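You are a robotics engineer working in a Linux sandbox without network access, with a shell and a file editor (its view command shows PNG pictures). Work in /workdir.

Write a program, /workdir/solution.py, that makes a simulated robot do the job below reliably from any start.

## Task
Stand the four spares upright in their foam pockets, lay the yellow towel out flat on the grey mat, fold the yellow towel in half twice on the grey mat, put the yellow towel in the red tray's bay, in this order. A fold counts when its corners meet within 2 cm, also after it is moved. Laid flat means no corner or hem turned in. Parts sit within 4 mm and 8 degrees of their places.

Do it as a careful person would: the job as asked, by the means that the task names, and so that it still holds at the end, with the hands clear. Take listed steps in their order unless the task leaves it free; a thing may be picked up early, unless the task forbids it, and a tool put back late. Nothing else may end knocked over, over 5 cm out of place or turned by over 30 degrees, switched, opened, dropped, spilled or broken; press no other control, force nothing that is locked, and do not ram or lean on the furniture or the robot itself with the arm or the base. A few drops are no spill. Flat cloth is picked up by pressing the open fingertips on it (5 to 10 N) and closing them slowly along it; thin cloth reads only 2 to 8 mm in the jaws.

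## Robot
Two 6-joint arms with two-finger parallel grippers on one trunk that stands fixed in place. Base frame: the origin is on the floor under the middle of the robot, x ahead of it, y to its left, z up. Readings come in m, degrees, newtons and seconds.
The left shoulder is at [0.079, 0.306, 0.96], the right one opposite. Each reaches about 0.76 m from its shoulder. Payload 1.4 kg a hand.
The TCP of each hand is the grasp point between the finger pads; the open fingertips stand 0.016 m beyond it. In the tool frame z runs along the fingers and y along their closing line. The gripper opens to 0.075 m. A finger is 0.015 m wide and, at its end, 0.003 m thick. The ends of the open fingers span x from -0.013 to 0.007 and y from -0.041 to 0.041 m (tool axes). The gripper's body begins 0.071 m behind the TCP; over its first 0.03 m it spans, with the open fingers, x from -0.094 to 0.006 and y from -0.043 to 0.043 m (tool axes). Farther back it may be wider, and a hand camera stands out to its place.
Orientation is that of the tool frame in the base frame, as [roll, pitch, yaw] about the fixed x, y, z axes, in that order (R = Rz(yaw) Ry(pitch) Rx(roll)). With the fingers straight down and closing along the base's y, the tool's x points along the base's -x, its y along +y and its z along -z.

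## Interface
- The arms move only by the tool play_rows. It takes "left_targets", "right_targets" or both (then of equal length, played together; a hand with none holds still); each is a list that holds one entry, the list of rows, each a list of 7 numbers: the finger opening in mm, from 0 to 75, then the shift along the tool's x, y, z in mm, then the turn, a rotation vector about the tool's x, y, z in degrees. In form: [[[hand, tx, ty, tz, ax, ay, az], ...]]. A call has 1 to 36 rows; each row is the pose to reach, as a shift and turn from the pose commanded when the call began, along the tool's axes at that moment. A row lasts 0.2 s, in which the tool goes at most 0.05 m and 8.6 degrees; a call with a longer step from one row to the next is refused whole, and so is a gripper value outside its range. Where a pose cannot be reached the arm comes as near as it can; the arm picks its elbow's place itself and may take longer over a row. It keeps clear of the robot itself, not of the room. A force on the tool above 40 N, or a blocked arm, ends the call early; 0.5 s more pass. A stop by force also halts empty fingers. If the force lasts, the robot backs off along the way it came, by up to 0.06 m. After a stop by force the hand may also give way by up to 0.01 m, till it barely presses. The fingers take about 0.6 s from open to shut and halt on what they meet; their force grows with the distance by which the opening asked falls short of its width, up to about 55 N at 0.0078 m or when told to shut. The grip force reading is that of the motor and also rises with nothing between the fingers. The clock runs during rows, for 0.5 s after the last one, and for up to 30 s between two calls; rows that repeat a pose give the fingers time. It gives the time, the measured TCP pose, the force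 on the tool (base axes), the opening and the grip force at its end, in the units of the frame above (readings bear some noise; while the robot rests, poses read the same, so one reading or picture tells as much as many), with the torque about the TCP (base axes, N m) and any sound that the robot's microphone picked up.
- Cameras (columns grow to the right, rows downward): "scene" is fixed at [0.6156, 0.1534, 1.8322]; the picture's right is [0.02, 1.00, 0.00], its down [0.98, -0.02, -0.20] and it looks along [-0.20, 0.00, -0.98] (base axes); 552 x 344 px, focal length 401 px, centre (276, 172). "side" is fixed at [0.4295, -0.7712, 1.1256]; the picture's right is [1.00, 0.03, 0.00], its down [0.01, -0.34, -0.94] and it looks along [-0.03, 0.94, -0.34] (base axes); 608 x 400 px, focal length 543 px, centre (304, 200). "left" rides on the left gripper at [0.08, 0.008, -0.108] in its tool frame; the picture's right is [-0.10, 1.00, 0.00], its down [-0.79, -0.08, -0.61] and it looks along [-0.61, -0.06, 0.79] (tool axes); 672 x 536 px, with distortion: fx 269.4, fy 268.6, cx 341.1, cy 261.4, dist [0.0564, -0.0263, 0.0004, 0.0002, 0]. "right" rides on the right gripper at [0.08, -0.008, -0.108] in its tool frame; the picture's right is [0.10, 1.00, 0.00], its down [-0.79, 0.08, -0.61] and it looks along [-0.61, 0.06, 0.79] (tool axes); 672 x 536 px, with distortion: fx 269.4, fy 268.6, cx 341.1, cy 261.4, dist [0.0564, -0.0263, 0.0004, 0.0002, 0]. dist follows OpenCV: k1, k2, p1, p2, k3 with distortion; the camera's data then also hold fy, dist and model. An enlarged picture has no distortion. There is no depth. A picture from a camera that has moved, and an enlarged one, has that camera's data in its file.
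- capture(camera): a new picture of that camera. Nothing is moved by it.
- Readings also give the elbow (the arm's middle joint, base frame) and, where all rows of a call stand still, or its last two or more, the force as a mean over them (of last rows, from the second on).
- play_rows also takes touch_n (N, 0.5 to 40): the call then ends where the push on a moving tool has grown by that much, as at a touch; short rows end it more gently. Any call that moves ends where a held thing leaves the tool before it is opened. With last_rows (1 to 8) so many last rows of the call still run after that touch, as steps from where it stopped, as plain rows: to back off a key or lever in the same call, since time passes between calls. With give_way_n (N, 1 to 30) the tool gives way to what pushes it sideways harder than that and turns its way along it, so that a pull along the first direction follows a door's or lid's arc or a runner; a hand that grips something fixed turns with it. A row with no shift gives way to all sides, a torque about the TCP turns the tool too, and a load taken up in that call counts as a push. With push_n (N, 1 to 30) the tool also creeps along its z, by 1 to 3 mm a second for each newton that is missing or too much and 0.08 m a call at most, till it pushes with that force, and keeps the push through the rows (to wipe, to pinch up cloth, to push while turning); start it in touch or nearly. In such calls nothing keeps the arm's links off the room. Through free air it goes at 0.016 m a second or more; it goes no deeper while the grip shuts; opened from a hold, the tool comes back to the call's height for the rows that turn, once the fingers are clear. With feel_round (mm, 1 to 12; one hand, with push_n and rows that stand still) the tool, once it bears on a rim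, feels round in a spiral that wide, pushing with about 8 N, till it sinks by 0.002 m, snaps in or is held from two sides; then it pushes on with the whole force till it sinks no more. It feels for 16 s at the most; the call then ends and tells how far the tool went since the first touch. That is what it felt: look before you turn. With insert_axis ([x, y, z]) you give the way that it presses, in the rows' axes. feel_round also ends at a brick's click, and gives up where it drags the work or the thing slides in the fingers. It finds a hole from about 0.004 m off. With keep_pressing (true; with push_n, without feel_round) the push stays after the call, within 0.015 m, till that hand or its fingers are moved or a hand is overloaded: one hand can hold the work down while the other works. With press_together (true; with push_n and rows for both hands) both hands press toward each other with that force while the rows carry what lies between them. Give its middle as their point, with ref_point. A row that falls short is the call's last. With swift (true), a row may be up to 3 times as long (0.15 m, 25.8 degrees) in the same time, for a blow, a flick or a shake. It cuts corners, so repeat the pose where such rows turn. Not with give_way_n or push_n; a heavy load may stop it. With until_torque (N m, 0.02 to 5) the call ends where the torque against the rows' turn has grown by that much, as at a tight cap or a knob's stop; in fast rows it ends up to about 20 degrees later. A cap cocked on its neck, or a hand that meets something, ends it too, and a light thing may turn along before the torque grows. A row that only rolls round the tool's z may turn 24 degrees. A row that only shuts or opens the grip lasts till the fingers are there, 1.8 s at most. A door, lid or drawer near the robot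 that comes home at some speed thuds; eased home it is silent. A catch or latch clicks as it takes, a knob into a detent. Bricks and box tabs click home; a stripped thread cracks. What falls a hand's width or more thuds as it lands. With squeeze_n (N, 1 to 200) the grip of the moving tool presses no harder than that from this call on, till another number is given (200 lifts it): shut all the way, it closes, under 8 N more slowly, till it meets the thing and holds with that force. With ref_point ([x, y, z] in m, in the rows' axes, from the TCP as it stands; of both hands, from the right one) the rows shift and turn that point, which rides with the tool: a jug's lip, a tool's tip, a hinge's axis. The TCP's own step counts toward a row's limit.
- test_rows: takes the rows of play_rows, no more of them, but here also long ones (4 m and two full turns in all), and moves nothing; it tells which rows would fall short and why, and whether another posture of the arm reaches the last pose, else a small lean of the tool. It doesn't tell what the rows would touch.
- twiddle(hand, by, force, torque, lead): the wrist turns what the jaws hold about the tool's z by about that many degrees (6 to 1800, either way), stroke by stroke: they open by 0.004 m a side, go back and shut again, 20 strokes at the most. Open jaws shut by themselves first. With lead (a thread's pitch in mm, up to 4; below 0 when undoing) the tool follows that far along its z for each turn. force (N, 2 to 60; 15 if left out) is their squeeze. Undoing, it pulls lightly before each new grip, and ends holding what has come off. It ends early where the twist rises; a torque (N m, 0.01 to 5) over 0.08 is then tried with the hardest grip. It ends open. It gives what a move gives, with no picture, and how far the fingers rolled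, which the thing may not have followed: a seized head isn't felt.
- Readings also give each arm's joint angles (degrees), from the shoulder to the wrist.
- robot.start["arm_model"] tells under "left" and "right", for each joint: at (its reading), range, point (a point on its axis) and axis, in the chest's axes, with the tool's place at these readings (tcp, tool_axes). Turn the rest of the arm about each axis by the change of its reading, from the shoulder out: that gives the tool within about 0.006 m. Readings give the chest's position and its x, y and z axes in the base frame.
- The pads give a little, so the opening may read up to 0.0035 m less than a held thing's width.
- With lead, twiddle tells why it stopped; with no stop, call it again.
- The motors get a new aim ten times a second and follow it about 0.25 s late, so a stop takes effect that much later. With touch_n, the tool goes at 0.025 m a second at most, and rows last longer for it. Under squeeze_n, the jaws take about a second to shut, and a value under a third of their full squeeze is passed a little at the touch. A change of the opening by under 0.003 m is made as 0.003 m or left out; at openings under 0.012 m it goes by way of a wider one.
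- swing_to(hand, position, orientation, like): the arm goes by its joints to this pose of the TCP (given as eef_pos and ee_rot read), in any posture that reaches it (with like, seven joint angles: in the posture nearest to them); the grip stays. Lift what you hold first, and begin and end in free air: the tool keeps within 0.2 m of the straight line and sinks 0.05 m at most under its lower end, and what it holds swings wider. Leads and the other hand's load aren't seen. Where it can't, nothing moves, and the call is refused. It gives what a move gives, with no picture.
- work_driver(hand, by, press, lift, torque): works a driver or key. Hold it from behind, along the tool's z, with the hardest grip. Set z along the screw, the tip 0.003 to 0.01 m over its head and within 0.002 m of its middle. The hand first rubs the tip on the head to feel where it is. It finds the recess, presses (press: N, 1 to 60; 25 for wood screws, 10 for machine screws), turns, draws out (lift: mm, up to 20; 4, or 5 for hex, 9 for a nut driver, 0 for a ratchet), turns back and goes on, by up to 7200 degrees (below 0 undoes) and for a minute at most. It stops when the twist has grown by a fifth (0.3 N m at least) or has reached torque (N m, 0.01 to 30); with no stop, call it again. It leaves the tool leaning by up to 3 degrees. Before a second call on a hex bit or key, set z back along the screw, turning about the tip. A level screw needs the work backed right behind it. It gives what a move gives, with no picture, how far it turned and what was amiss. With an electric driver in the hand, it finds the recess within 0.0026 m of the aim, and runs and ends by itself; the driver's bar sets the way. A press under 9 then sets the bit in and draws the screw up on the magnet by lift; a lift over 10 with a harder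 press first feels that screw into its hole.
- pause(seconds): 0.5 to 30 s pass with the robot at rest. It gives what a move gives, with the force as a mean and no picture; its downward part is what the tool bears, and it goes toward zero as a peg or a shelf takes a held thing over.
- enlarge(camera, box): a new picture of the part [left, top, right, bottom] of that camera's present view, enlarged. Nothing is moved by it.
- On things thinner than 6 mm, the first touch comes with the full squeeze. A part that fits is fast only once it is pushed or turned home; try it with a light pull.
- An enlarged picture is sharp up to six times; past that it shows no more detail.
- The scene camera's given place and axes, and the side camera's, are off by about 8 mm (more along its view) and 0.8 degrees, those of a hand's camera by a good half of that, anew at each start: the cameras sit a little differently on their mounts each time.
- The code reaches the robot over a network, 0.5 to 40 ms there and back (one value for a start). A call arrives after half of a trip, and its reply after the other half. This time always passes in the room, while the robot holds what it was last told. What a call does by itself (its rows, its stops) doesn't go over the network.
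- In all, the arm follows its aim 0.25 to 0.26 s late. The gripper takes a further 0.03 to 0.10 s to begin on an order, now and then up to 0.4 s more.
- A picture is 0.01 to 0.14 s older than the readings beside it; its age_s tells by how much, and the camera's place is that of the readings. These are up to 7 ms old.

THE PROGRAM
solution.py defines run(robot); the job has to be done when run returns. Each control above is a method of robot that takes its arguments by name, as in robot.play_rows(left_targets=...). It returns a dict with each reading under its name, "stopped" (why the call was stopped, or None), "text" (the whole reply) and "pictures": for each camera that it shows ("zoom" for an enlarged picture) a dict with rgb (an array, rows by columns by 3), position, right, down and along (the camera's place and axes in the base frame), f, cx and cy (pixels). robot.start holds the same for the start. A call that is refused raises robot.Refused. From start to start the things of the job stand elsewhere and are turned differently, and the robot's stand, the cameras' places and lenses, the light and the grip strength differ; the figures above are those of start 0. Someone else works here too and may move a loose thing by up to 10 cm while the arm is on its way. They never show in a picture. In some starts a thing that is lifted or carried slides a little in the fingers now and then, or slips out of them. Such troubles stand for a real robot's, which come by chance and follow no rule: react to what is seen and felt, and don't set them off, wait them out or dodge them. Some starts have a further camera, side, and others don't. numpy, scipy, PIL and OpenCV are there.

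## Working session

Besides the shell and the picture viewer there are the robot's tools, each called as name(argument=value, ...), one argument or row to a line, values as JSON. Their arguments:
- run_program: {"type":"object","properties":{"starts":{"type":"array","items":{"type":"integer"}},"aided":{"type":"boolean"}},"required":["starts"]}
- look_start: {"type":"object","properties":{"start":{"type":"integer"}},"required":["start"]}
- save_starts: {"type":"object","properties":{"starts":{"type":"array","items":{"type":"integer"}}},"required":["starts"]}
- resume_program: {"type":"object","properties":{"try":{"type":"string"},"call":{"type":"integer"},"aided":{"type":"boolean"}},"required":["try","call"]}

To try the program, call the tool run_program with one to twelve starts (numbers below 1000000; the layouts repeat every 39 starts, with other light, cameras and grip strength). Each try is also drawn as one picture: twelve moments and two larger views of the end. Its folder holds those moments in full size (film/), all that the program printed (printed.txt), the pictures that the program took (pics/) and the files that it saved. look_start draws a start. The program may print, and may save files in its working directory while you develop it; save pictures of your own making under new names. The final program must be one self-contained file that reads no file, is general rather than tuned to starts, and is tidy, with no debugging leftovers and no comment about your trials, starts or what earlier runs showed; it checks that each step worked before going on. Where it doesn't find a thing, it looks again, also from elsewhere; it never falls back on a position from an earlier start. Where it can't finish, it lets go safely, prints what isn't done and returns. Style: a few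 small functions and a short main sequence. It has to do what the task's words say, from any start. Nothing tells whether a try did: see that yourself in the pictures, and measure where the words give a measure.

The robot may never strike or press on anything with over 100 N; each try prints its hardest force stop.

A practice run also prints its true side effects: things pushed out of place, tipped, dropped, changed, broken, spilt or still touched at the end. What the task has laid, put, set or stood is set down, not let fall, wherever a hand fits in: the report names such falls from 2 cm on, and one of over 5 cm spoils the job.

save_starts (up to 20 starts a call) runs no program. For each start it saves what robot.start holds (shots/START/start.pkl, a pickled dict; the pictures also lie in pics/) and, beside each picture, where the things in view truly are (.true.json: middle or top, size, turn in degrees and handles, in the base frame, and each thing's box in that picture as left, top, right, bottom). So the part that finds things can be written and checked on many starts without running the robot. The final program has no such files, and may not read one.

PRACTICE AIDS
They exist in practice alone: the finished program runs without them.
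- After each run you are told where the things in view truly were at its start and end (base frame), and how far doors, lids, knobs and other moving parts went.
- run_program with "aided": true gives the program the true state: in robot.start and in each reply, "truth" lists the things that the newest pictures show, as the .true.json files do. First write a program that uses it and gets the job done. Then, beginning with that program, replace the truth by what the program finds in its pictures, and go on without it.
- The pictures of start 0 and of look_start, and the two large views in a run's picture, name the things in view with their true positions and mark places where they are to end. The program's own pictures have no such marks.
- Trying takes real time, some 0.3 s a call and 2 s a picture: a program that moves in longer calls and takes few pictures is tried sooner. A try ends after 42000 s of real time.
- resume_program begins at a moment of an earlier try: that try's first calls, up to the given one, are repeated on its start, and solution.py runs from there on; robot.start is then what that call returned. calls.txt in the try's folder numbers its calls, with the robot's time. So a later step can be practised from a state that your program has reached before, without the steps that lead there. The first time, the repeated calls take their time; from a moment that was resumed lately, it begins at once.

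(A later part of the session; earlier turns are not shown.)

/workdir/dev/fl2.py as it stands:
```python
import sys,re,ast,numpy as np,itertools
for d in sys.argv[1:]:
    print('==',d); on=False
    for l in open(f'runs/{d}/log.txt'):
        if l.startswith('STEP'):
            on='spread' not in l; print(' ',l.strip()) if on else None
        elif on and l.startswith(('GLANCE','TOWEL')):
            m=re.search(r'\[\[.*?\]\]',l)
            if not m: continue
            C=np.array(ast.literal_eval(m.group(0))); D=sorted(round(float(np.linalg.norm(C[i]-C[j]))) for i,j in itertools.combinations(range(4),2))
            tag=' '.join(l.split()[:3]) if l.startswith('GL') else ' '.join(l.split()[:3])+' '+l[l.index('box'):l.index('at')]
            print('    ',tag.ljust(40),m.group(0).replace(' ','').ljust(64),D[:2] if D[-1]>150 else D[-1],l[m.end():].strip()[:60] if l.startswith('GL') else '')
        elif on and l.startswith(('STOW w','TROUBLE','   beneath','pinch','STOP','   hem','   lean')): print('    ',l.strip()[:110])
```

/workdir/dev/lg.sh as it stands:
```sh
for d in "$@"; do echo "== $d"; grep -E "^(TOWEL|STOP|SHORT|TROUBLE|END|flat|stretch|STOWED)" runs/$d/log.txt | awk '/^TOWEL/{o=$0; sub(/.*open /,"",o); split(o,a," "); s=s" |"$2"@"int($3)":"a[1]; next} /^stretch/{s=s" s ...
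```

run_program(
  starts=[0,1,2,3,5,6,7,9,10,12,14,17],
  aided=true,
)

```text
start 0: the program ran to its end; ended at 368 s after 228 calls; force stops 0; side effects: none; picture: runs/024_start0/film.png
truly, at the start (base frame, m): small solder reel middle [0.343, 0.429, 0.761], turned 60.0 degrees; flux jar middle [0.615, 0.39, 0.757], turned 69.0 degrees; crimp box middle [0.456, 0.547, 0.757], turned -122.0 degrees; white run capacitor middle [0.383, 0.524, 0.772], turned 54.0 degrees; yellow towel middle [0.476, 0.171, 0.758], its own corners [[0.492, 0.258, 0.738], [0.549, 0.165, 0.739], [0.512, 0.021, 0.738], [0.528, 0.234, 0.765]], 26% lying open; grey mat top [0.54, 0.185, 0.735], turned -90.0 degrees; red tray's bay top [0.557, -0.145, 0.739], turned -90.0 degrees; narrow spares board middle [0.495, 0.47, 0.739], turned -90.0 degrees; red call-out tray middle [0.515, -0.145, 0.75], turned -90.0 degrees
truly, at the end (base frame, m): small solder reel middle [0.343, 0.429, 0.761], turned 60.0 degrees; flux jar middle [0.631, 0.39, 0.757], turned 83.0 degrees; crimp box middle [0.456, 0.547, 0.757], turned -122.0 degrees; white run capacitor middle [0.383, 0.524, 0.772], turned 54.0 degrees; yellow towel middle [0.56, -0.149, 0.752], its own corners [[0.477, -0.076, 0.742], [0.483, -0.066, 0.758], [0.51, -0.11, 0.742], [0.499, -0.107, 0.742]], 28% lying open; grey mat top [0.54, 0.185, 0.735], turned -90.0 degrees; red tray's bay top [0.557, -0.145, 0.739], turned -90.0 degrees; red call-out tray middle [0.515, -0.145, 0.75], turned -90.0 degrees

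start 1: the program ran to its end; ended at 250 s after 165 calls; force stops 0; side effects: none; picture: runs/024_start1/film.png
truly, at the start (base frame, m): small solder reel middle [0.298, 0.396, 0.761], turned -142.0 degrees; flux jar middle [0.591, 0.357, 0.757], turned -177.0 degrees; crimp box middle [0.485, 0.395, 0.76], turned -100.0 degrees; white run capacitor middle [0.586, 0.46, 0.772], turned -178.0 degrees; yellow towel middle [0.426, 0.121, 0.758], its own corners [[0.442, 0.208, 0.738], [0.499, 0.115, 0.739], [0.462, -0.029, 0.738], [0.478, 0.184, 0.765]], 26% lying open; grey mat top [0.49, 0.135, 0.735], turned -90.0 degrees; red tray's bay top [0.507, -0.195, 0.739], turned -90.0 degrees; red call-out tray middle [0.465, -0.195, 0.75], turned -90.0 degrees; narrow spares board middle [0.445, 0.432, 0.739], turned -88.0 degrees
truly, at the end (base frame, m): small solder reel middle [0.298, 0.396, 0.761], turned -142.0 degrees; flux jar middle [0.6, 0.355, 0.757], turned 176.0 degrees; crimp box middle [0.485, 0.401, 0.76], turned -100.0 degrees; white run capacitor middle [0.586, 0.46, 0.772], turned -178.0 degrees; yellow towel middle [0.514, -0.188, 0.753], its own corners [[0.434, -0.135, 0.743], [0.426, -0.141, 0.744], [0.425, -0.118, 0.742], [0.444, -0.113, 0.761]], 25% lying open; grey mat top [0.49, 0.135, 0.735], turned -90.0 degrees; red tray's bay top [0.507, -0.195, 0.739], turned -90.0 degrees; red call-out tray middle [0.465, -0.195, 0.75], turned -90.0 degrees; narrow spares board middle [0.445, 0.432, 0.739], turned -88.0 degrees

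start 2: the program ran to its end; ended at 404 s after 227 calls; force stops 0; side effects: none; picture: runs/024_start2/film.png
truly, at the start (base frame, m): small solder reel middle [0.307, 0.483, 0.761], turned 177.0 degrees; flux jar middle [0.338, 0.59, 0.757], turned -53.0 degrees; crimp box middle [0.485, 0.467, 0.76], turned 26.0 degrees; white run capacitor middle [0.479, 0.536, 0.772], turned -145.0 degrees; yellow towel middle [0.426, 0.221, 0.758], its own corners [[0.442, 0.308, 0.738], [0.499, 0.215, 0.739], [0.462, 0.071, 0.738], [0.478, 0.284, 0.765]], 26% lying open; grey mat top [0.49, 0.235, 0.735], turned -90.0 degrees; red tray's bay top [0.507, -0.095, 0.739], turned -90.0 degrees; red call-out tray middle [0.465, -0.095, 0.75], turned -90.0 degrees; narrow spares board middle [0.454, 0.516, 0.739], turned -87.0 degrees
truly, at the end (base frame, m): small solder reel middle [0.307, 0.483, 0.761], turned 177.0 degrees; flux jar middle [0.338, 0.59, 0.757], turned -53.0 degrees; crimp box middle [0.484, 0.471, 0.76], turned 26.0 degrees; white run capacitor middle [0.481, 0.539, 0.772], turned -145.0 degrees; yellow towel middle [0.39, 0.145, 0.748], its own corners [[0.301, 0.221, 0.748], [0.314, 0.204, 0.76], [0.313, 0.214, 0.738], [0.31, 0.216, 0.744]], 28% lying open; grey mat top [0.49, 0.235, 0.735], turned -90.0 degrees; red tray's bay top [0.507, -0.095, 0.739], turned -90.0 degrees; red call-out tray middle [0.465, -0.095, 0.75], turned -90.0 degrees; narrow spares board middle [0.454, 0.516, 0.739], turned -87.0 degrees

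start 3: the program ran to its end; ended at 408 s after 211 calls; force stops 0; side effects: none; picture: runs/024_start3/film.png
truly, at the start (base frame, m): small solder reel middle [0.539, 0.468, 0.761], turned -106.0 degrees; flux jar middle [0.553, 0.398, 0.761], turned -51.0 degrees; crimp box middle [0.297, 0.384, 0.76], turned 148.0 degrees; white run capacitor middle [0.492, 0.336, 0.75], turned 5.0 degrees; yellow towel middle [0.426, 0.121, 0.758], its own corners [[0.442, 0.208, 0.738], [0.499, 0.115, 0.739], [0.462, -0.029, 0.738], [0.478, 0.184, 0.765]], 26% lying open; grey mat top [0.49, 0.135, 0.735], turned -90.0 degrees; red tray's bay top [0.507, -0.195, 0.739], turned -90.0 degrees; red call-out tray middle [0.465, -0.195, 0.75], turned -90.0 degrees; narrow spares board middle [0.441, 0.432, 0.739], turned -89.0 degrees
truly, at the end (base frame, m): small solder reel middle [0.539, 0.468, 0.761], turned -106.0 degrees; flux jar middle [0.553, 0.398, 0.761], turned -51.0 degrees; crimp box middle [0.297, 0.384, 0.76], turned 148.0 degrees; white run capacitor middle [0.352, 0.325, 0.75], turned -175.0 degrees; yellow towel middle [0.431, 0.142, 0.739], its own corners [[0.577, -0.034, 0.747], [0.312, -0.049, 0.738], [0.291, 0.311, 0.772], [0.559, 0.335, 0.745]], 97% lying open; grey mat top [0.49, 0.135, 0.735], turned -90.0 degrees; red tray's bay top [0.507, -0.195, 0.739], turned -90.0 degrees; red call-out tray middle [0.465, -0.195, 0.75], turned -90.0 degrees; narrow spares board middle [0.441, 0.432, 0.739], turned -89.0 degrees
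Trying again: the towel's far corners are not in view
Trying again: the towel is not where it was seen

start 5: the program ran to its end; ended at 416 s after 210 calls; force stops 1, the hardest at 124 N; side effects: none; picture: runs/024_start5/film.png
truly, at the start (base frame, m): small solder reel middle [0.292, 0.507, 0.761], turned -57.0 degrees; flux jar middle [0.33, 0.438, 0.761], turned -159.0 degrees; crimp box middle [0.475, 0.397, 0.76], turned -56.0 degrees; white run capacitor middle [0.261, 0.363, 0.75], turned 2.0 degrees; yellow towel middle [0.376, 0.171, 0.758], its own corners [[0.392, 0.258, 0.738], [0.449, 0.165, 0.739], [0.412, 0.021, 0.738], [0.428, 0.234, 0.765]], 26% lying open; grey mat top [0.44, 0.185, 0.735], turned -90.0 degrees; red tray's bay top [0.457, -0.145, 0.739], turned -90.0 degrees; narrow spares board middle [0.391, 0.461, 0.739], turned -91.0 degrees; red call-out tray middle [0.415, -0.145, 0.75], turned -90.0 degrees; blue t-shirt middle [0.576, 0.667, 0.781], its own corners (two of the hem, then the upper outer ends) [[0.619, 0.765, 0.737], [0.6, 0.733, 0.736], [0.536, 0.764, 0.766], [0.55, 0.763, 0.739]], the middle of its top edge [0.555, 0.608, 0.814], 12% lying open
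truly, at the end (base frame, m): small solder reel middle [0.292, 0.507, 0.761], turned -57.0 degrees; flux jar middle [0.33, 0.438, 0.761], turned -159.0 degrees; crimp box middle [0.468, 0.379, 0.755], turned -89.0 degrees; white run capacitor middle [0.303, 0.364, 0.75], turned 2.0 degrees; yellow towel middle [0.437, 0.198, 0.74], its own corners [[0.316, 0.39, 0.762], [0.577, 0.373, 0.748], [0.571, 0.007, 0.743], [0.295, 0.019, 0.739]], 96% lying open; grey mat top [0.44, 0.185, 0.735], turned -90.0 degrees; red tray's bay top [0.46, -0.145, 0.739], turned -90.0 degrees; red call-out tray middle [0.418, -0.145, 0.75], turned -90.0 degrees; narrow spares board middle [0.391, 0.461, 0.739], turned -91.0 degrees; insulating tape middle [0.65, -0.54, 0.969], turned 0.0 degrees
Trying again: the pinch missed the towel
Trying again: the towel is not where it was seen

start 6: the program ran to its end; ended at 405 s after 239 calls; force stops 0; side effects: none; picture: runs/024_start6/film.png
truly, at the start (base frame, m): small solder reel middle [0.376, 0.415, 0.761], turned -134.0 degrees; flux jar middle [0.261, 0.469, 0.761], turned 152.0 degrees; crimp box middle [0.39, 0.512, 0.76], turned 140.0 degrees; white run capacitor middle [0.541, 0.468, 0.772], turned 127.0 degrees; yellow towel middle [0.376, 0.171, 0.758], its own corners [[0.392, 0.258, 0.738], [0.449, 0.165, 0.739], [0.412, 0.021, 0.738], [0.428, 0.234, 0.765]], 26% lying open; grey mat top [0.44, 0.185, 0.735], turned -90.0 degrees; red tray's bay top [0.457, -0.145, 0.739], turned -90.0 degrees; red call-out tray middle [0.415, -0.145, 0.75], turned -90.0 degrees; narrow spares board middle [0.397, 0.476, 0.739], turned -85.0 degrees
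truly, at the end (base frame, m): small solder reel middle [0.376, 0.415, 0.761], turned -134.0 degrees; flux jar middle [0.261, 0.469, 0.761], turned 152.0 degrees; crimp box middle [0.39, 0.512, 0.76], turned 140.0 degrees; white run capacitor middle [0.541, 0.468, 0.772], turned 127.0 degrees; yellow towel middle [0.455, 0.199, 0.738], its own corners [[0.601, 0.378, 0.738], [0.326, 0.392, 0.738], [0.319, 0.014, 0.738], [0.591, 0.01, 0.738]], 100% lying open; grey mat top [0.44, 0.185, 0.735], turned -90.0 degrees; red tray's bay top [0.457, -0.145, 0.739], turned -90.0 degrees; red call-out tray middle [0.415, -0.145, 0.75], turned -90.0 degrees; narrow spares board middle [0.397, 0.476, 0.739], turned -85.0 degrees; insulating tape middle [0.65, -0.54, 0.969], turned 0.0 degrees
Trying again: the pinch missed a layer of the towel

start 7: the program ran to its end; ended at 284 s after 189 calls; force stops 0; side effects: none; picture: runs/024_start7/film.png
truly, at the start (base frame, m): small solder reel middle [0.651, 0.466, 0.761], turned 94.0 degrees; flux jar middle [0.463, 0.398, 0.761], turned -51.0 degrees; crimp box middle [0.562, 0.502, 0.76], turned -57.0 degrees; white run capacitor middle [0.497, 0.563, 0.75], turned 4.0 degrees; yellow towel middle [0.476, 0.171, 0.758], its own corners [[0.492, 0.258, 0.738], [0.549, 0.165, 0.739], [0.512, 0.021, 0.738], [0.528, 0.234, 0.765]], 26% lying open; grey mat top [0.54, 0.185, 0.735], turned -90.0 degrees; red tray's bay top [0.557, -0.145, 0.739], turned -90.0 degrees; red call-out tray middle [0.515, -0.145, 0.75], turned -90.0 degrees; narrow spares board middle [0.495, 0.458, 0.739], turned -85.0 degrees
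truly, at the end (base frame, m): small solder reel middle [0.651, 0.466, 0.761], turned 94.0 degrees; flux jar middle [0.461, 0.416, 0.761], turned -47.0 degrees; crimp box middle [0.562, 0.502, 0.76], turned -57.0 degrees; white run capacitor middle [0.497, 0.563, 0.75], turned 4.0 degrees; yellow towel middle [0.57, -0.143, 0.751], its own corners [[0.47, -0.077, 0.745], [0.484, -0.075, 0.76], [0.488, -0.083, 0.742], [0.487, -0.082, 0.748]], 28% lying open; grey mat top [0.54, 0.185, 0.735], turned -90.0 degrees; red tray's bay top [0.557, -0.145, 0.739], turned -90.0 degrees; red call-out tray middle [0.515, -0.145, 0.75], turned -90.0 degrees

start 9: the program ran to its end; ended at 250 s after 168 calls; force stops 0; side effects: none; picture: runs/024_start9/film.png
truly, at the start (base frame, m): small solder reel middle [0.246, 0.474, 0.761], turned 13.0 degrees; flux jar middle [0.343, 0.463, 0.761], turned 143.0 degrees; crimp box middle [0.494, 0.369, 0.76], turned 7.0 degrees; white run capacitor middle [0.373, 0.39, 0.772], turned -50.0 degrees; yellow towel middle [0.326, 0.121, 0.758], its own corners [[0.342, 0.208, 0.738], [0.399, 0.115, 0.739], [0.362, -0.029, 0.738], [0.378, 0.184, 0.765]], 26% lying open; grey mat top [0.39, 0.135, 0.735], turned -90.0 degrees; red tray's bay top [0.407, -0.195, 0.739], turned -90.0 degrees; narrow spares board middle [0.339, 0.429, 0.739], turned -89.0 degrees; red call-out tray middle [0.365, -0.195, 0.75], turned -90.0 degrees
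truly, at the end (base frame, m): small solder reel middle [0.246, 0.474, 0.761], turned 13.0 degrees; flux jar middle [0.343, 0.463, 0.761], turned 143.0 degrees; crimp box middle [0.493, 0.373, 0.76], turned 7.0 degrees; white run capacitor middle [0.373, 0.391, 0.772], turned -50.0 degrees; yellow towel middle [0.415, -0.188, 0.753], its own corners [[0.315, -0.123, 0.742], [0.33, -0.118, 0.757], [0.335, -0.139, 0.742], [0.323, -0.141, 0.745]], 27% lying open; grey mat top [0.39, 0.135, 0.735], turned -90.0 degrees; red tray's bay top [0.407, -0.195, 0.739], turned -90.0 degrees; red call-out tray middle [0.365, -0.195, 0.75], turned -90.0 degrees; narrow spares board middle [0.339, 0.429, 0.739], turned -89.0 degrees; insulating tape middle [0.6, -0.59, 0.969], turned 0.0 degrees; insulating tape middle [0.6, -0.67, 0.969], turned 0.0 degrees

start 10: the program ran to its end; ended at 291 s after 186 calls; force stops 0; side effects: none; picture: runs/024_start10/film.png
truly, at the start (base frame, m): small solder reel middle [0.451, 0.344, 0.758], turned -106.0 degrees; flux jar middle [0.367, 0.457, 0.761], turned 106.0 degrees; crimp box middle [0.455, 0.458, 0.76], turned 73.0 degrees; white run capacitor middle [0.58, 0.474, 0.772], turned 99.0 degrees; yellow towel middle [0.476, 0.121, 0.758], its own corners [[0.492, 0.208, 0.738], [0.549, 0.115, 0.739], [0.512, -0.029, 0.738], [0.528, 0.184, 0.765]], 26% lying open; grey mat top [0.54, 0.135, 0.735], turned -90.0 degrees; red tray's bay top [0.557, -0.195, 0.739], turned -90.0 degrees; red call-out tray middle [0.515, -0.195, 0.75], turned -90.0 degrees; narrow spares board middle [0.495, 0.42, 0.739], turned -90.0 degrees
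truly, at the end (base frame, m): small solder reel middle [0.448, 0.364, 0.761], turned -78.0 degrees; flux jar middle [0.367, 0.457, 0.761], turned 106.0 degrees; crimp box middle [0.455, 0.458, 0.76], turned 73.0 degrees; white run capacitor middle [0.58, 0.474, 0.772], turned 99.0 degrees; yellow towel middle [0.559, -0.191, 0.752], its own corners [[0.482, -0.116, 0.742], [0.464, -0.141, 0.75], [0.471, -0.12, 0.749], [0.485, -0.117, 0.76]], 27% lying open; grey mat top [0.54, 0.135, 0.735], turned -90.0 degrees; red tray's bay top [0.557, -0.195, 0.739], turned -90.0 degrees; red call-out tray middle [0.515, -0.195, 0.75], turned -90.0 degrees

start 12: the program ran to its end; ended at 520 s after 279 calls; force stops 0; side effects: none; picture: runs/024_start12/film.png
truly, at the start (base frame, m): small solder reel middle [0.329, 0.34, 0.757], turned 164.0 degrees; flux jar middle [0.217, 0.479, 0.761], turned 115.0 degrees; crimp box middle [0.342, 0.489, 0.758], turned 3.0 degrees; white run capacitor middle [0.292, 0.424, 0.772], turned -178.0 degrees; yellow towel middle [0.326, 0.121, 0.758], its own corners [[0.342, 0.208, 0.738], [0.399, 0.115, 0.739], [0.362, -0.029, 0.738], [0.378, 0.184, 0.765]], 26% lying open; grey mat top [0.39, 0.135, 0.735], turned -90.0 degrees; red tray's bay top [0.407, -0.195, 0.739], turned -90.0 degrees; narrow spares board middle [0.363, 0.417, 0.739], turned -91.0 degrees; red call-out tray middle [0.365, -0.195, 0.75], turned -90.0 degrees; blue t-shirt middle [0.526, 0.617, 0.781], its own corners (two of the hem, then the upper outer ends) [[0.569, 0.715, 0.737], [0.55, 0.683, 0.736], [0.486, 0.714, 0.766], [0.5, 0.713, 0.739]], the middle of its top edge [0.505, 0.558, 0.814], 12% lying open
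truly, at the end (base frame, m): small solder reel middle [0.333, 0.34, 0.758], turned 166.0 degrees; flux jar middle [0.217, 0.479, 0.761], turned 115.0 degrees; crimp box middle [0.342, 0.489, 0.758], turned 3.0 degrees; white run capacitor middle [0.292, 0.424, 0.772], turned -178.0 degrees; yellow towel middle [0.42, 0.147, 0.751], its own corners [[0.346, 0.117, 0.738], [0.452, 0.32, 0.748], [0.453, 0.117, 0.738], [0.382, 0.043, 0.738]], 35% lying open; grey mat top [0.39, 0.135, 0.735], turned -90.0 degrees; red tray's bay top [0.407, -0.195, 0.739], turned -90.0 degrees; red call-out tray middle [0.365, -0.195, 0.75], turned -90.0 degrees; narrow spares board middle [0.363, 0.417, 0.739], turned -91.0 degrees; insulating tape middle [0.6, -0.59, 0.969], turned 0.0 degrees; insulating tape middle [0.6, -0.67, 0.969], turned 0.0 degrees
Trying again: no long side of the towel was found

start 14: the program ran to its end; ended at 404 s after 198 calls; force stops 0; side effects: none; picture: runs/024_start14/film.png
truly, at the start (base frame, m): small solder reel middle [0.343, 0.455, 0.761], turned 37.0 degrees; flux jar middle [0.229, 0.564, 0.761], turned 179.0 degrees; crimp box middle [0.297, 0.59, 0.758], turned -174.0 degrees; white run capacitor middle [0.459, 0.476, 0.772], turned -3.0 degrees; yellow towel middle [0.326, 0.221, 0.758], its own corners [[0.342, 0.308, 0.738], [0.399, 0.215, 0.739], [0.362, 0.071, 0.738], [0.378, 0.284, 0.765]], 26% lying open; grey mat top [0.39, 0.235, 0.735], turned -90.0 degrees; red tray's bay top [0.407, -0.095, 0.739], turned -90.0 degrees; red call-out tray middle [0.365, -0.095, 0.75], turned -90.0 degrees; narrow spares board middle [0.369, 0.518, 0.739], turned -88.0 degrees
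truly, at the end (base frame, m): small solder reel middle [0.343, 0.455, 0.761], turned 37.0 degrees; flux jar middle [0.229, 0.564, 0.761], turned 179.0 degrees; crimp box middle [0.297, 0.59, 0.758], turned -174.0 degrees; white run capacitor middle [0.234, 0.095, 0.75], turned -118.0 degrees; yellow towel middle [0.5, 0.281, 0.741], its own corners [[0.442, 0.501, 0.748], [0.643, 0.339, 0.741], [0.576, 0.064, 0.744], [0.322, 0.147, 0.738]], 86% lying open; grey mat top [0.39, 0.235, 0.735], turned -90.0 degrees; red tray's bay top [0.407, -0.095, 0.739], turned -90.0 degrees; insulating tape middle [0.6, -0.49, 0.969], turned 0.0 degrees; red call-out tray middle [0.365, -0.095, 0.75], turned -90.0 degrees; narrow spares board middle [0.369, 0.518, 0.739], turned -88.0 degrees; insulating tape middle [0.6, -0.57, 0.969], turned 0.0 degrees
Trying again: the towel is not in the fingers
Trying again: the towel is not where it was seen
Trying again: the towel is not where it was seen
Trying again: the towel is not where it was seen
Trying again: the towel is not where it was seen
Trying again: the towel is not where it was seen
Trying again: the towel is not where it was seen
Trying again: the towel is not where it was seen
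Trying again: the towel is not where it was seen
Trying again: the towel is not where it was seen
Trying again: the towel is not where it was seen
Trying again: the towel is not where it was seen

start 17: the program ran to its end; ended at 281 s after 185 calls; force stops 0; side effects: none; picture: runs/024_start17/film.png
truly, at the start (base frame, m): small solder reel middle [0.346, 0.368, 0.761], turned -161.0 degrees; flux jar middle [0.529, 0.301, 0.758], turned -14.0 degrees; crimp box middle [0.533, 0.392, 0.76], turned -19.0 degrees; white run capacitor middle [0.462, 0.396, 0.772], turned -94.0 degrees; yellow towel middle [0.476, 0.071, 0.758], its own corners [[0.492, 0.158, 0.738], [0.549, 0.065, 0.739], [0.512, -0.079, 0.738], [0.528, 0.134, 0.765]], 26% lying open; grey mat top [0.54, 0.085, 0.735], turned -90.0 degrees; red tray's bay top [0.557, -0.245, 0.739], turned -90.0 degrees; narrow spares board middle [0.501, 0.375, 0.739], turned -87.0 degrees; red call-out tray middle [0.515, -0.245, 0.75], turned -90.0 degrees
truly, at the end (base frame, m): small solder reel middle [0.346, 0.368, 0.761], turned -161.0 degrees; flux jar middle [0.529, 0.301, 0.758], turned -14.0 degrees; crimp box middle [0.534, 0.398, 0.76], turned -16.0 degrees; white run capacitor middle [0.446, 0.431, 0.772], turned -51.0 degrees; yellow towel middle [0.565, -0.243, 0.754], its own corners [[0.489, -0.174, 0.748], [0.488, -0.175, 0.742], [0.473, -0.183, 0.758], [0.475, -0.176, 0.748]], 25% lying open; grey mat top [0.54, 0.085, 0.735], turned -90.0 degrees; red tray's bay top [0.557, -0.245, 0.739], turned -90.0 degrees; red call-out tray middle [0.515, -0.245, 0.75], turned -90.0 degrees
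```

```bash
cd /workdir; sh dev/lg.sh 024_start{0,1,2,3,5,6,7,9,10,12,14,17}; grep -h "^STEP\|^folded" runs/024_start0/log.txt
```

```text
== 024_start0
 |17@19:0.26 |20@48:0.37 span0.471 |22@81:0.45 |23@87:0.51 span0.34 |25@127:0.9 span0.325 |29@166:0.97 span0.343 |33@205:0.98 span0.328 |37@243:1.0 |50@280:0.52 |57@310:0.28 |60@329:0.27 |71@367:0.28 <END 367.9 Thu Dec 31 00:12:18 2026>
== 024_start1
 |17@19:0.26 |20@52:0.43 span0.461 |22@79:0.53 |23@84:0.6 span0.359 |25@126:1.0 |38@162:0.5 |45@192:0.28 |48@211:0.28 |59@249:0.25 <END 249.5 Thu Dec 31 00:01:57 2026>
== 024_start2
 |18@19:0.26 |21@52:0.37 span0.461 |23@82:0.49 |24@88:0.57 span0.354 |26@122:0.92 span0.349 |30@161:0.97 |35@207:0.65 span0.463 |37@235:0.56 |38@240:0.61 span0.352 |40@279:0.98 span0.351 |44@319:1.0 |57@356:0.51 |64@386:0.27 |67@404:0.28 <END 404.3 Thu Dec 31 00:18:12 2026>
== 024_start3
 |17@19:0.26 |20@49:0.3 span0.402 |22@78:0.47 |23@83:0.61 span0.326 |25@121:0.93 span0.352 |29@160:0.98 span0.33 |33@198:0.99 <TROUBLE 217.6 the towel's far corners are not in view> |42@239:0.41 |45@278:0.44 span0.457 |47@309:0.53 |48@314:0.6 span0.369 |50@355:0.99 span0.346 |54@393:0.97 <TROUBLE 400.9 the towel is not where it was seen> |57@407:0.97 <END 407.5 Thu Dec 31 00:18:22 2026>
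== 024_start5
 |17@19:0.26 |22@48:0.51 span0.427 |24@79:0.48 |25@88:0.59 span0.343 |27@128:0.82 |30@154:0.36 <SHORT right ['row 18 (row 18: the arm would meet the other a> <SHORT right ['row 4 (row 4: the arm would meet the other arm> <SHORT left ['row 1 (row 1: the arm would meet the other arm;> span0.248 <SHORT right ['row 1 (row 1: the arm is stretched; short by 0> <SHORT right ['row 11 (row 11: the arm is stretched; short by> |34@183:0.12 |35@191:0.35 span0.378 <SHORT left ["row 18 (row 18: the arm can't take that pose fr> |37@240:0.58 <TROUBLE 263.9 the pinch missed the towel> <SHORT right ['row 1 (row 1: joint 4 at its end (1 is at the > |40@264:0.58 <SHORT left ['row 2 (row 2: joint 4 at its end (1 is at the s> <TROUBLE 269.6 the towel is not where it was seen> |43@273:0.58 <STOP stopped in row 11 (right hand): the force on the tool p> |46@300:0.32 span0.339 |48@344:0.55 |53@376:0.42 span0.35 |55@416:0.96 <END 416.1 Thu Dec 31 00:21:13 2026>
== 024_start6
 |17@19:0.26 |20@53:0.38 span0.409 |22@86:0.46 |23@92:0.58 span0.323 |25@130:0.91 span0.345 |29@170:0.99 span0.353 |33@209:1.0 <SHORT left ['row 8 (row 8: joint 4 at its end (1 is at the s> |46@246:0.53 <TROUBLE 267.6 the pinch missed a layer of the towel> |53@272:0.52 |60@304:0.35 <SHORT left ['row 12 (row 12: joint 4 at its end (1 is at the> |63@334:0.44 span0.467 |65@365:0.5 |66@370:0.57 span0.361 |68@405:1.0 <END 405.1 Thu Dec 31 00:19:01 2026>
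== 024_start7
 |17@19:0.26 |20@48:0.41 span0.473 |22@77:0.48 |23@84:0.58 span0.358 |25@124:0.98 span0.358 |29@162:0.99 |42@198:0.51 |49@228:0.28 |52@246:0.27 |63@283:0.28 <END 283.8 Thu Dec 31 00:05:43 2026>
== 024_start9
 |17@18:0.26 |20@52:0.46 span0.457 |22@83:0.47 |23@88:0.58 span0.35 |25@125:1.0 |38@162:0.51 |45@193:0.27 |48@213:0.27 |59@250:0.27 <END 250.0 Thu Dec 31 00:05:01 2026>
== 024_start10
 |17@20:0.26 |20@47:0.41 span0.406 |22@74:0.47 |23@79:0.57 span0.292 |25@116:0.39 span0.357 |27@159:1.0 |40@201:0.52 |47@232:0.28 |50@252:0.27 |61@290:0.27 <END 290.8 Thu Dec 31 00:08:23 2026>
== 024_start12
 |17@18:0.26 |20@51:0.35 span0.412 |22@81:0.49 |23@87:0.56 span0.372 |25@127:0.52 |28@158:0.43 span0.462 |30@189:0.43 |31@195:0.49 span0.328 |33@233:0.98 span0.344 |37@271:0.98 span0.325 |41@308:1.0 |54@344:0.5 <STOP stopped in row 10 (left hand): the held thing left the > |61@379:0.35 |64@407:0.49 span0.426 |66@437:0.49 |67@444:0.49 <TROUBLE no second corner> |68@454:0.34 |69@462:0.49 span0.423 |71@496:0.43 |72@505:0.47 <TROUBLE no second corner> <TROUBLE 505.7 no long side of the towel was found> |73@520:0.35 <END 520.3 Thu Dec 31 00:41:41 2026>
== 024_start14
 |17@19:0.26 |20@53:0.33 span0.422 |24@82:0.5 |27@89:0.57 span0.274 |29@126:0.44 span0.457 |31@155:0.55 |32@160:0.61 span0.356 <STOP stopped in row 20 (right hand): the held thing left the> <TROUBLE 189.3 the towel is not in the fingers> |34@215:0.3 |37@244:0.27 |38@253:0.43 span0.364 |40@288:0.86 <TROUBLE 293.8 the towel is not where it was seen> |43@298:0.86 <TROUBLE 304.2 the towel is not where it was seen> |46@309:0.86 <TROUBLE 314.7 the towel is not where it was seen> |49@319:0.86 <TROUBLE 325.0 the towel is not where it was seen> |52@330:0.86 <TROUBLE 335.9 the towel is not where it was seen> |55@340:0.86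 <TROUBLE 346.5 the towel is not where it was seen> |58@351:0.86 <TROUBLE 357.1 the towel is not where it was seen> |61@362:0.86 <TROUBLE 367.6 the towel is not where it was seen> |64@372:0.86 <TROUBLE 378.2 the towel is not where it was seen> |67@383:0.86 <TROUBLE 388.6 the towel is not where it was seen> |70@393:0.86 <TROUBLE 399.5 the towel is not where it was seen> |73@404:0.86 <END 404.3 Thu Dec 31 00:15:59 2026>
== 024_start17
 |17@19:0.26 |20@46:0.39 span0.453 |22@76:0.48 |23@81:0.57 span0.309 |25@118:0.97 span0.367 |29@155:0.99 |42@192:0.54 |49@223:0.25 |52@242:0.26 |63@280:0.25 <END 280.8 Thu Dec 31 00:07:44 2026>
STEP spread_towel 19.9
STEP spread_towel 127.4
STEP spread_towel 166.3
STEP spread_towel 205.1
STEP fold_away 243.8
folded? [-0.5 -0. ] 0.948
STEP fold_across 280.1
folded? [13.6  2.5] 0.887
STEP turn_bundle 310.6
folded? [14.8 -0.1] 0.893
STEP stow 329.0
folded? [11.7  2.7] 0.902
```

```bash
cd /workdir; python dev/fl2.py 024_start{0,1,7}
```

```text
== 024_start0
  STEP fold_away 243.8
     pinch left [-213, 177, 0] [1.     0.0091 0.    ] 0.0 True 0.018 pitch 0 lean 7
     pinch right [-207, -170, 0] [1.     0.0091 0.    ] 0.0 True 0.018 pitch 0 lean 7
     hem 0.5 0.49
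     hem 0.5 0.49
     GLANCE closed 258.2                      [[-199,-184,12],[64,-179,14],[62,191,3],[-206,192,4]]            [263, 268] {'left': ([-203, 177, 3], 0.0079), 'right': ([-197, -171, 3]
     GLANCE drawn 262.6                       [[-270,-165,150],[-78,-168,15],[-68,199,4],[-270,204,146]]       [235, 247] {'left': ([-268, 190, 143], 0.0024), 'right': ([-268, -154, 
     GLANCE arched 266.0                      [[-99,-166,46],[-79,-168,15],[-68,199,3],[-118,205,71]]          [37, 85] {'left': ([-120, 192, 70], 0.0024), 'right': ([-101, -153, 3
     beneath left 0.8
     beneath right -0.3
     GLANCE placed 269.4                      [[-89,-171,18],[-70,-168,5],[-64,198,3],[-76,204,17]]            [19, 23] {'left': ([-75, 189, 17], 0.0024), 'right': ([-91, -157, 13]
     lean [np.float64(27.0), np.float64(10.0)]
     GLANCE let go                            [[-73,-166,13],[-71,-168,8],[-65,201,3],[-70,204,9]]             [6, 8] {}
     TOWEL 50 280.1 box [141. 381.]           [[-73,-166,13],[-71,-168,8],[-65,201,3],[-70,204,9]]             [6, 8] 
  STEP fold_across 280.1
     pinch left [-92, -166, 0] [0.0235 0.9997 0.    ] 0.14 True 0.023 pitch 8 lean 13
     hem -1.0 0.52
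     GLANCE closed 293.5                      [[-77,-150,24],[-76,-150,18],[-66,201,3],[-71,202,10]]           [6, 9] {'left': ([-92, -142, 5], 0.0066)}
     GLANCE arched 300.2                      [[-66,189,57],[-65,185,56],[-66,201,3],[-71,202,10]]             55 {'left': ([-84, 177, 47], 0.0055)}
     beneath left -3.6
     GLANCE placed 302.7                      [[-72,207,28],[-71,202,28],[-75,206,3],[-81,207,9]]              26 {'left': ([-88, 194, 21], 0.0057)}
     lean [np.float64(52.0)]
     GLANCE let go                            [[-66,216,4],[-61,205,12],[-77,211,3],[-83,213,8]]               24 {}
     TOWEL 57 310.6 box [158. 197.]           [[-66,216,4],[-61,205,12],[-77,211,3],[-83,213,8]]               24 
  STEP turn_bundle 310.6
     GLANCE pressed 317.8                     [[-63,216,2],[-58,204,8],[-77,211,2],[-83,213,5]]                27 {}
     GLANCE slid 322.6                        [[-196,-7,2],[-184,-3,7],[-191,-22,2],[-194,-27,5]]              26 {}
     TOWEL 60 329.0 box [194. 159.]           [[-195,-5,3],[-182,2,11],[-191,-21,3],[-194,-25,7]]              30 
  STEP stow 329.0
     pinch right [-199, -28, 0] [ 0.9954 -0.096   0.    ] 0.14 True 0.04 pitch 8 lean 15
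     hem 3.5 0.43
     GLANCE closed 343.9                      [[-159,-9,7],[-164,9,34],[-158,-35,6],[-159,-34,9]]              52 {'right': ([-157, -28, 12], 0.0119)}
     GLANCE hanging 352.4                     [[105,-307,234],[94,-291,260],[109,-334,231],[107,-332,234]]     54 {'right': ([108, -324, 239], 0.011)}
     GLANCE placed 358.8                      [[-36,-266,11],[-52,-248,34],[-31,-292,11],[-33,-290,13]]        54 {'right': ([-35, -283, 19], 0.0106)}
     GLANCE opened 361.4                      [[-58,-259,7],[-52,-248,24],[-27,-293,6],[-37,-290,6]]           55 {}
     GLANCE left 363.2                        [[-63,-261,7],[-57,-251,23],[-30,-295,7],[-41,-292,7]]           54 {}
     TOWEL 71 367.9 box [197. 156.]           [[-63,-261,7],[-57,-251,23],[-30,-295,7],[-41,-292,7]]           54 
== 024_start1
  STEP fold_away 126.4
     pinch left [-196, 164, 0] [0.9976 0.0696 0.    ] 0.0 True 0.018 pitch 0 lean 7
     pinch right [-171, -182, 0] [0.9976 0.0696 0.    ] 0.0 True 0.018 pitch 0 lean 7
     hem 0.0 0.5
     hem -0.5 0.51
     GLANCE closed 139.7                      [[77,197,5],[-193,181,4],[-166,-195,5],[101,-173,5]]             [268, 270] {'left': ([-189, 165, 3], 0.0088), 'right': ([-165, -182, 3]
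     GLANCE drawn 144.2                       [[-48,202,5],[-248,204,146],[-246,-168,141],[-47,-165,5]]        [241, 245] {'left': ([-246, 191, 143], 0.0024), 'right': ([-246, -157, 
     GLANCE arched 147.9                      [[-48,202,5],[-99,210,68],[-72,-166,37],[-48,-164,5]]            [40, 81] {'left': ([-100, 193, 70], 0.0024), 'right': ([-75, -155, 38
     beneath left 2.2
     beneath right -0.5
     GLANCE placed 151.7                      [[-45,203,5],[-58,209,17],[-55,-166,12],[-48,-166,3]]            [11, 19] {'left': ([-56, 194, 17], 0.0024), 'right': ([-56, -154, 14]
     lean [np.float64(28.0), np.float64(15.0)]
     GLANCE let go                            [[-48,204,5],[-53,208,12],[-50,-166,11],[-49,-167,5]]            [6, 9] {}
     TOWEL 38 162.1 box [138. 383.]           [[-48,204,5],[-53,208,12],[-50,-166,11],[-49,-167,5]]            [6, 9] 
  STEP fold_across 162.1
     pinch left [-69, -169, 0] [0.0021 1.     0.    ] 0.28 True 0.023 pitch 16 lean 13
     hem 0.5 0.49
     GLANCE closed 174.8                      [[-47,202,5],[-52,203,12],[-42,-150,14],[-53,-155,1]]            [9, 18] {'left': ([-64, -147, 11], 0.0063)}
     GLANCE arched 181.3                      [[-47,202,5],[-53,204,12],[-43,180,50],[-50,166,50]]             58 {'left': ([-66, 176, 47], 0.0035)}
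     beneath left -1.0
     GLANCE placed 183.9                      [[-49,206,4],[-55,208,11],[-43,196,30],[-49,183,32]]             36 {'left': ([-67, 193, 29], 0.0035)}
     lean [np.float64(56.0)]
     GLANCE let go                            [[-50,207,4],[-55,209,11],[-38,208,6],[-36,190,23]]              29 {}
     TOWEL 45 192.1 box [148. 194.]           [[-50,207,4],[-55,209,11],[-38,208,6],[-36,190,23]]              29 
  STEP turn_bundle 192.1
     GLANCE pressed 199.8                     [[-50,207,2],[-55,209,6],[-35,208,3],[-35,191,10]]               27 {}
     GLANCE slid 204.4                        [[-206,-23,2],[-209,-30,6],[-204,-9,5],[-189,-12,11]]            27 {}
     TOWEL 48 211.0 box [193. 150.]           [[-206,-22,3],[-207,-28,9],[-203,-8,5],[-187,-7,20]]             31 
  STEP stow 211.0
     pinch right [-210, -32, 0] [ 0.9978 -0.0665  0.    ] 0.0 True 0.04 pitch 0 lean 15
     hem 2.5 0.45
     GLANCE closed 225.9                      [[-170,-24,11],[-175,-29,16],[-175,-8,12],[-169,-8,29]]          25 {'right': ([-169, -35, 9], 0.0129)}
     GLANCE hanging 234.4                     [[113,-314,246],[109,-319,251],[107,-298,247],[113,-298,263]]    25 {'right': ([113, -324, 245], 0.0126)}
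     GLANCE placed 240.7                      [[-30,-268,16],[-36,-272,22],[-37,-252,17],[-38,-251,35]]        27 {'right': ([-30, -278, 18], 0.0126)}
     GLANCE opened 243.3                      [[-50,-269,8],[-59,-274,9],[-59,-251,7],[-40,-248,28]]           37 {}
     GLANCE left 244.9                        [[-53,-271,8],[-61,-277,9],[-62,-254,7],[-43,-249,26]]           37 {}
     TOWEL 59 249.5 box [196. 143.]           [[-53,-271,8],[-61,-277,9],[-62,-254,7],[-43,-249,26]]           37 
== 024_start7
  STEP fold_away 162.9
     pinch left [-186, 185, 0] [ 0.9985 -0.0548  0.    ] 0.28 True 0.018 pitch -16 lean 7
     pinch right [-209, -161, 0] [ 0.9985 -0.0548  0.    ] 0.0 True 0.018 pitch 0 lean 7
     hem 1.0 0.48
     hem 0.0 0.5
     GLANCE closed 177.4                      [[-205,-174,6],[63,-189,7],[83,182,3],[-169,188,18]]             [253, 268] {'left': ([-168, 183, 4], 0.002), 'right': ([-203, -162, 3],
     GLANCE drawn 181.8                       [[-269,-182,142],[-72,-180,7],[-70,189,3],[-270,178,154]]        [239, 251] {'left': ([-268, 171, 142], 0.002), 'right': ([-269, -172, 1
     GLANCE arched 185.2                      [[-96,-177,42],[-73,-180,7],[-70,189,3],[-117,185,82]]           [42, 92] {'left': ([-123, 180, 72], 0.0017), 'right': ([-96, -167, 41
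     beneath left 0.9
     beneath right -2.7
     GLANCE placed 187.9                      [[-85,-180,14],[-73,-181,3],[-71,190,3],[-71,184,24]]            [16, 22] {'left': ([-75, 176, 13], 0.0017), 'right': ([-86, -169, 15]
     lean [np.float64(27.0), np.float64(7.0)]
     GLANCE let go                            [[-72,-176,13],[-74,-180,5],[-71,190,3],[-69,191,12]]            [9, 9] {}
     TOWEL 42 198.3 box [143. 389.]           [[-72,-176,13],[-74,-180,5],[-71,190,3],[-69,191,12]]            [9, 9] 
  STEP fold_across 198.3
     pinch left [-94, -180, 0] [0.0049 1.     0.    ] 0.14 True 0.023 pitch 8 lean 13
     hem 0.0 0.5
     GLANCE closed 210.7                      [[-76,-153,11],[-78,-150,7],[-71,190,3],[-68,190,11]]            [5, 9] {'left': ([-92, -153, 8], 0.0068)}
     GLANCE arched 217.1                      [[-67,172,51],[-72,161,49],[-71,190,3],[-68,190,11]]             54 {'left': ([-88, 169, 49], 0.0048)}
     beneath left 28.8
     GLANCE placed 220.0                      [[-67,184,42],[-72,172,42],[-71,192,3],[-68,192,9]]              44 {'left': ([-88, 181, 42], 0.0044)}
     lean [np.float64(57.0)]
     GLANCE let go                            [[-61,201,13],[-62,183,25],[-70,192,3],[-68,193,9]]              25 {}
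     TOWEL 49 228.4 box [146. 210.]           [[-61,201,13],[-62,183,25],[-70,192,3],[-68,193,9]]              25 
  STEP turn_bundle 228.4
     GLANCE pressed 235.7                     [[-61,201,8],[-63,182,24],[-71,192,3],[-68,193,7]]               25 {}
     GLANCE slid 240.5                        [[-178,-13,11],[-162,-19,26],[-170,-23,3],[-171,-21,9]]          25 {}
     TOWEL 52 246.8 box [196. 146.]           [[-180,-12,12],[-163,-16,23],[-170,-22,3],[-172,-20,9]]          22 
  STEP stow 246.8
     pinch right [-186, -34, 0] [ 0.9859 -0.1673  0.    ] 0.28 True 0.04 pitch 16 lean 15
     hem 0.0 0.5
     GLANCE closed 260.0                      [[-154,-17,20],[-148,-23,34],[-155,-28,5],[-153,-25,17]]         30 {'right': ([-147, -41, 13], 0.0139)}
     GLANCE hanging 268.3                     [[100,-305,254],[104,-311,269],[107,-315,238],[105,-313,251]]    31 {'right': ([111, -326, 248], 0.0133)}
     GLANCE placed 274.8                      [[-49,-261,27],[-48,-266,43],[-44,-273,13],[-44,-269,24]]        31 {'right': ([-38, -282, 25], 0.0133)}
     GLANCE opened 277.4                      [[-71,-262,11],[-56,-261,26],[-51,-268,7],[-53,-267,13]]         21 {}
     GLANCE left 279.2                        [[-70,-262,10],[-56,-260,25],[-52,-268,7],[-53,-267,13]]         21 {}
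     TOWEL 63 283.8 box [200. 145.]           [[-70,-262,10],[-56,-260,25],[-52,-268,7],[-53,-267,13]]         21 
```

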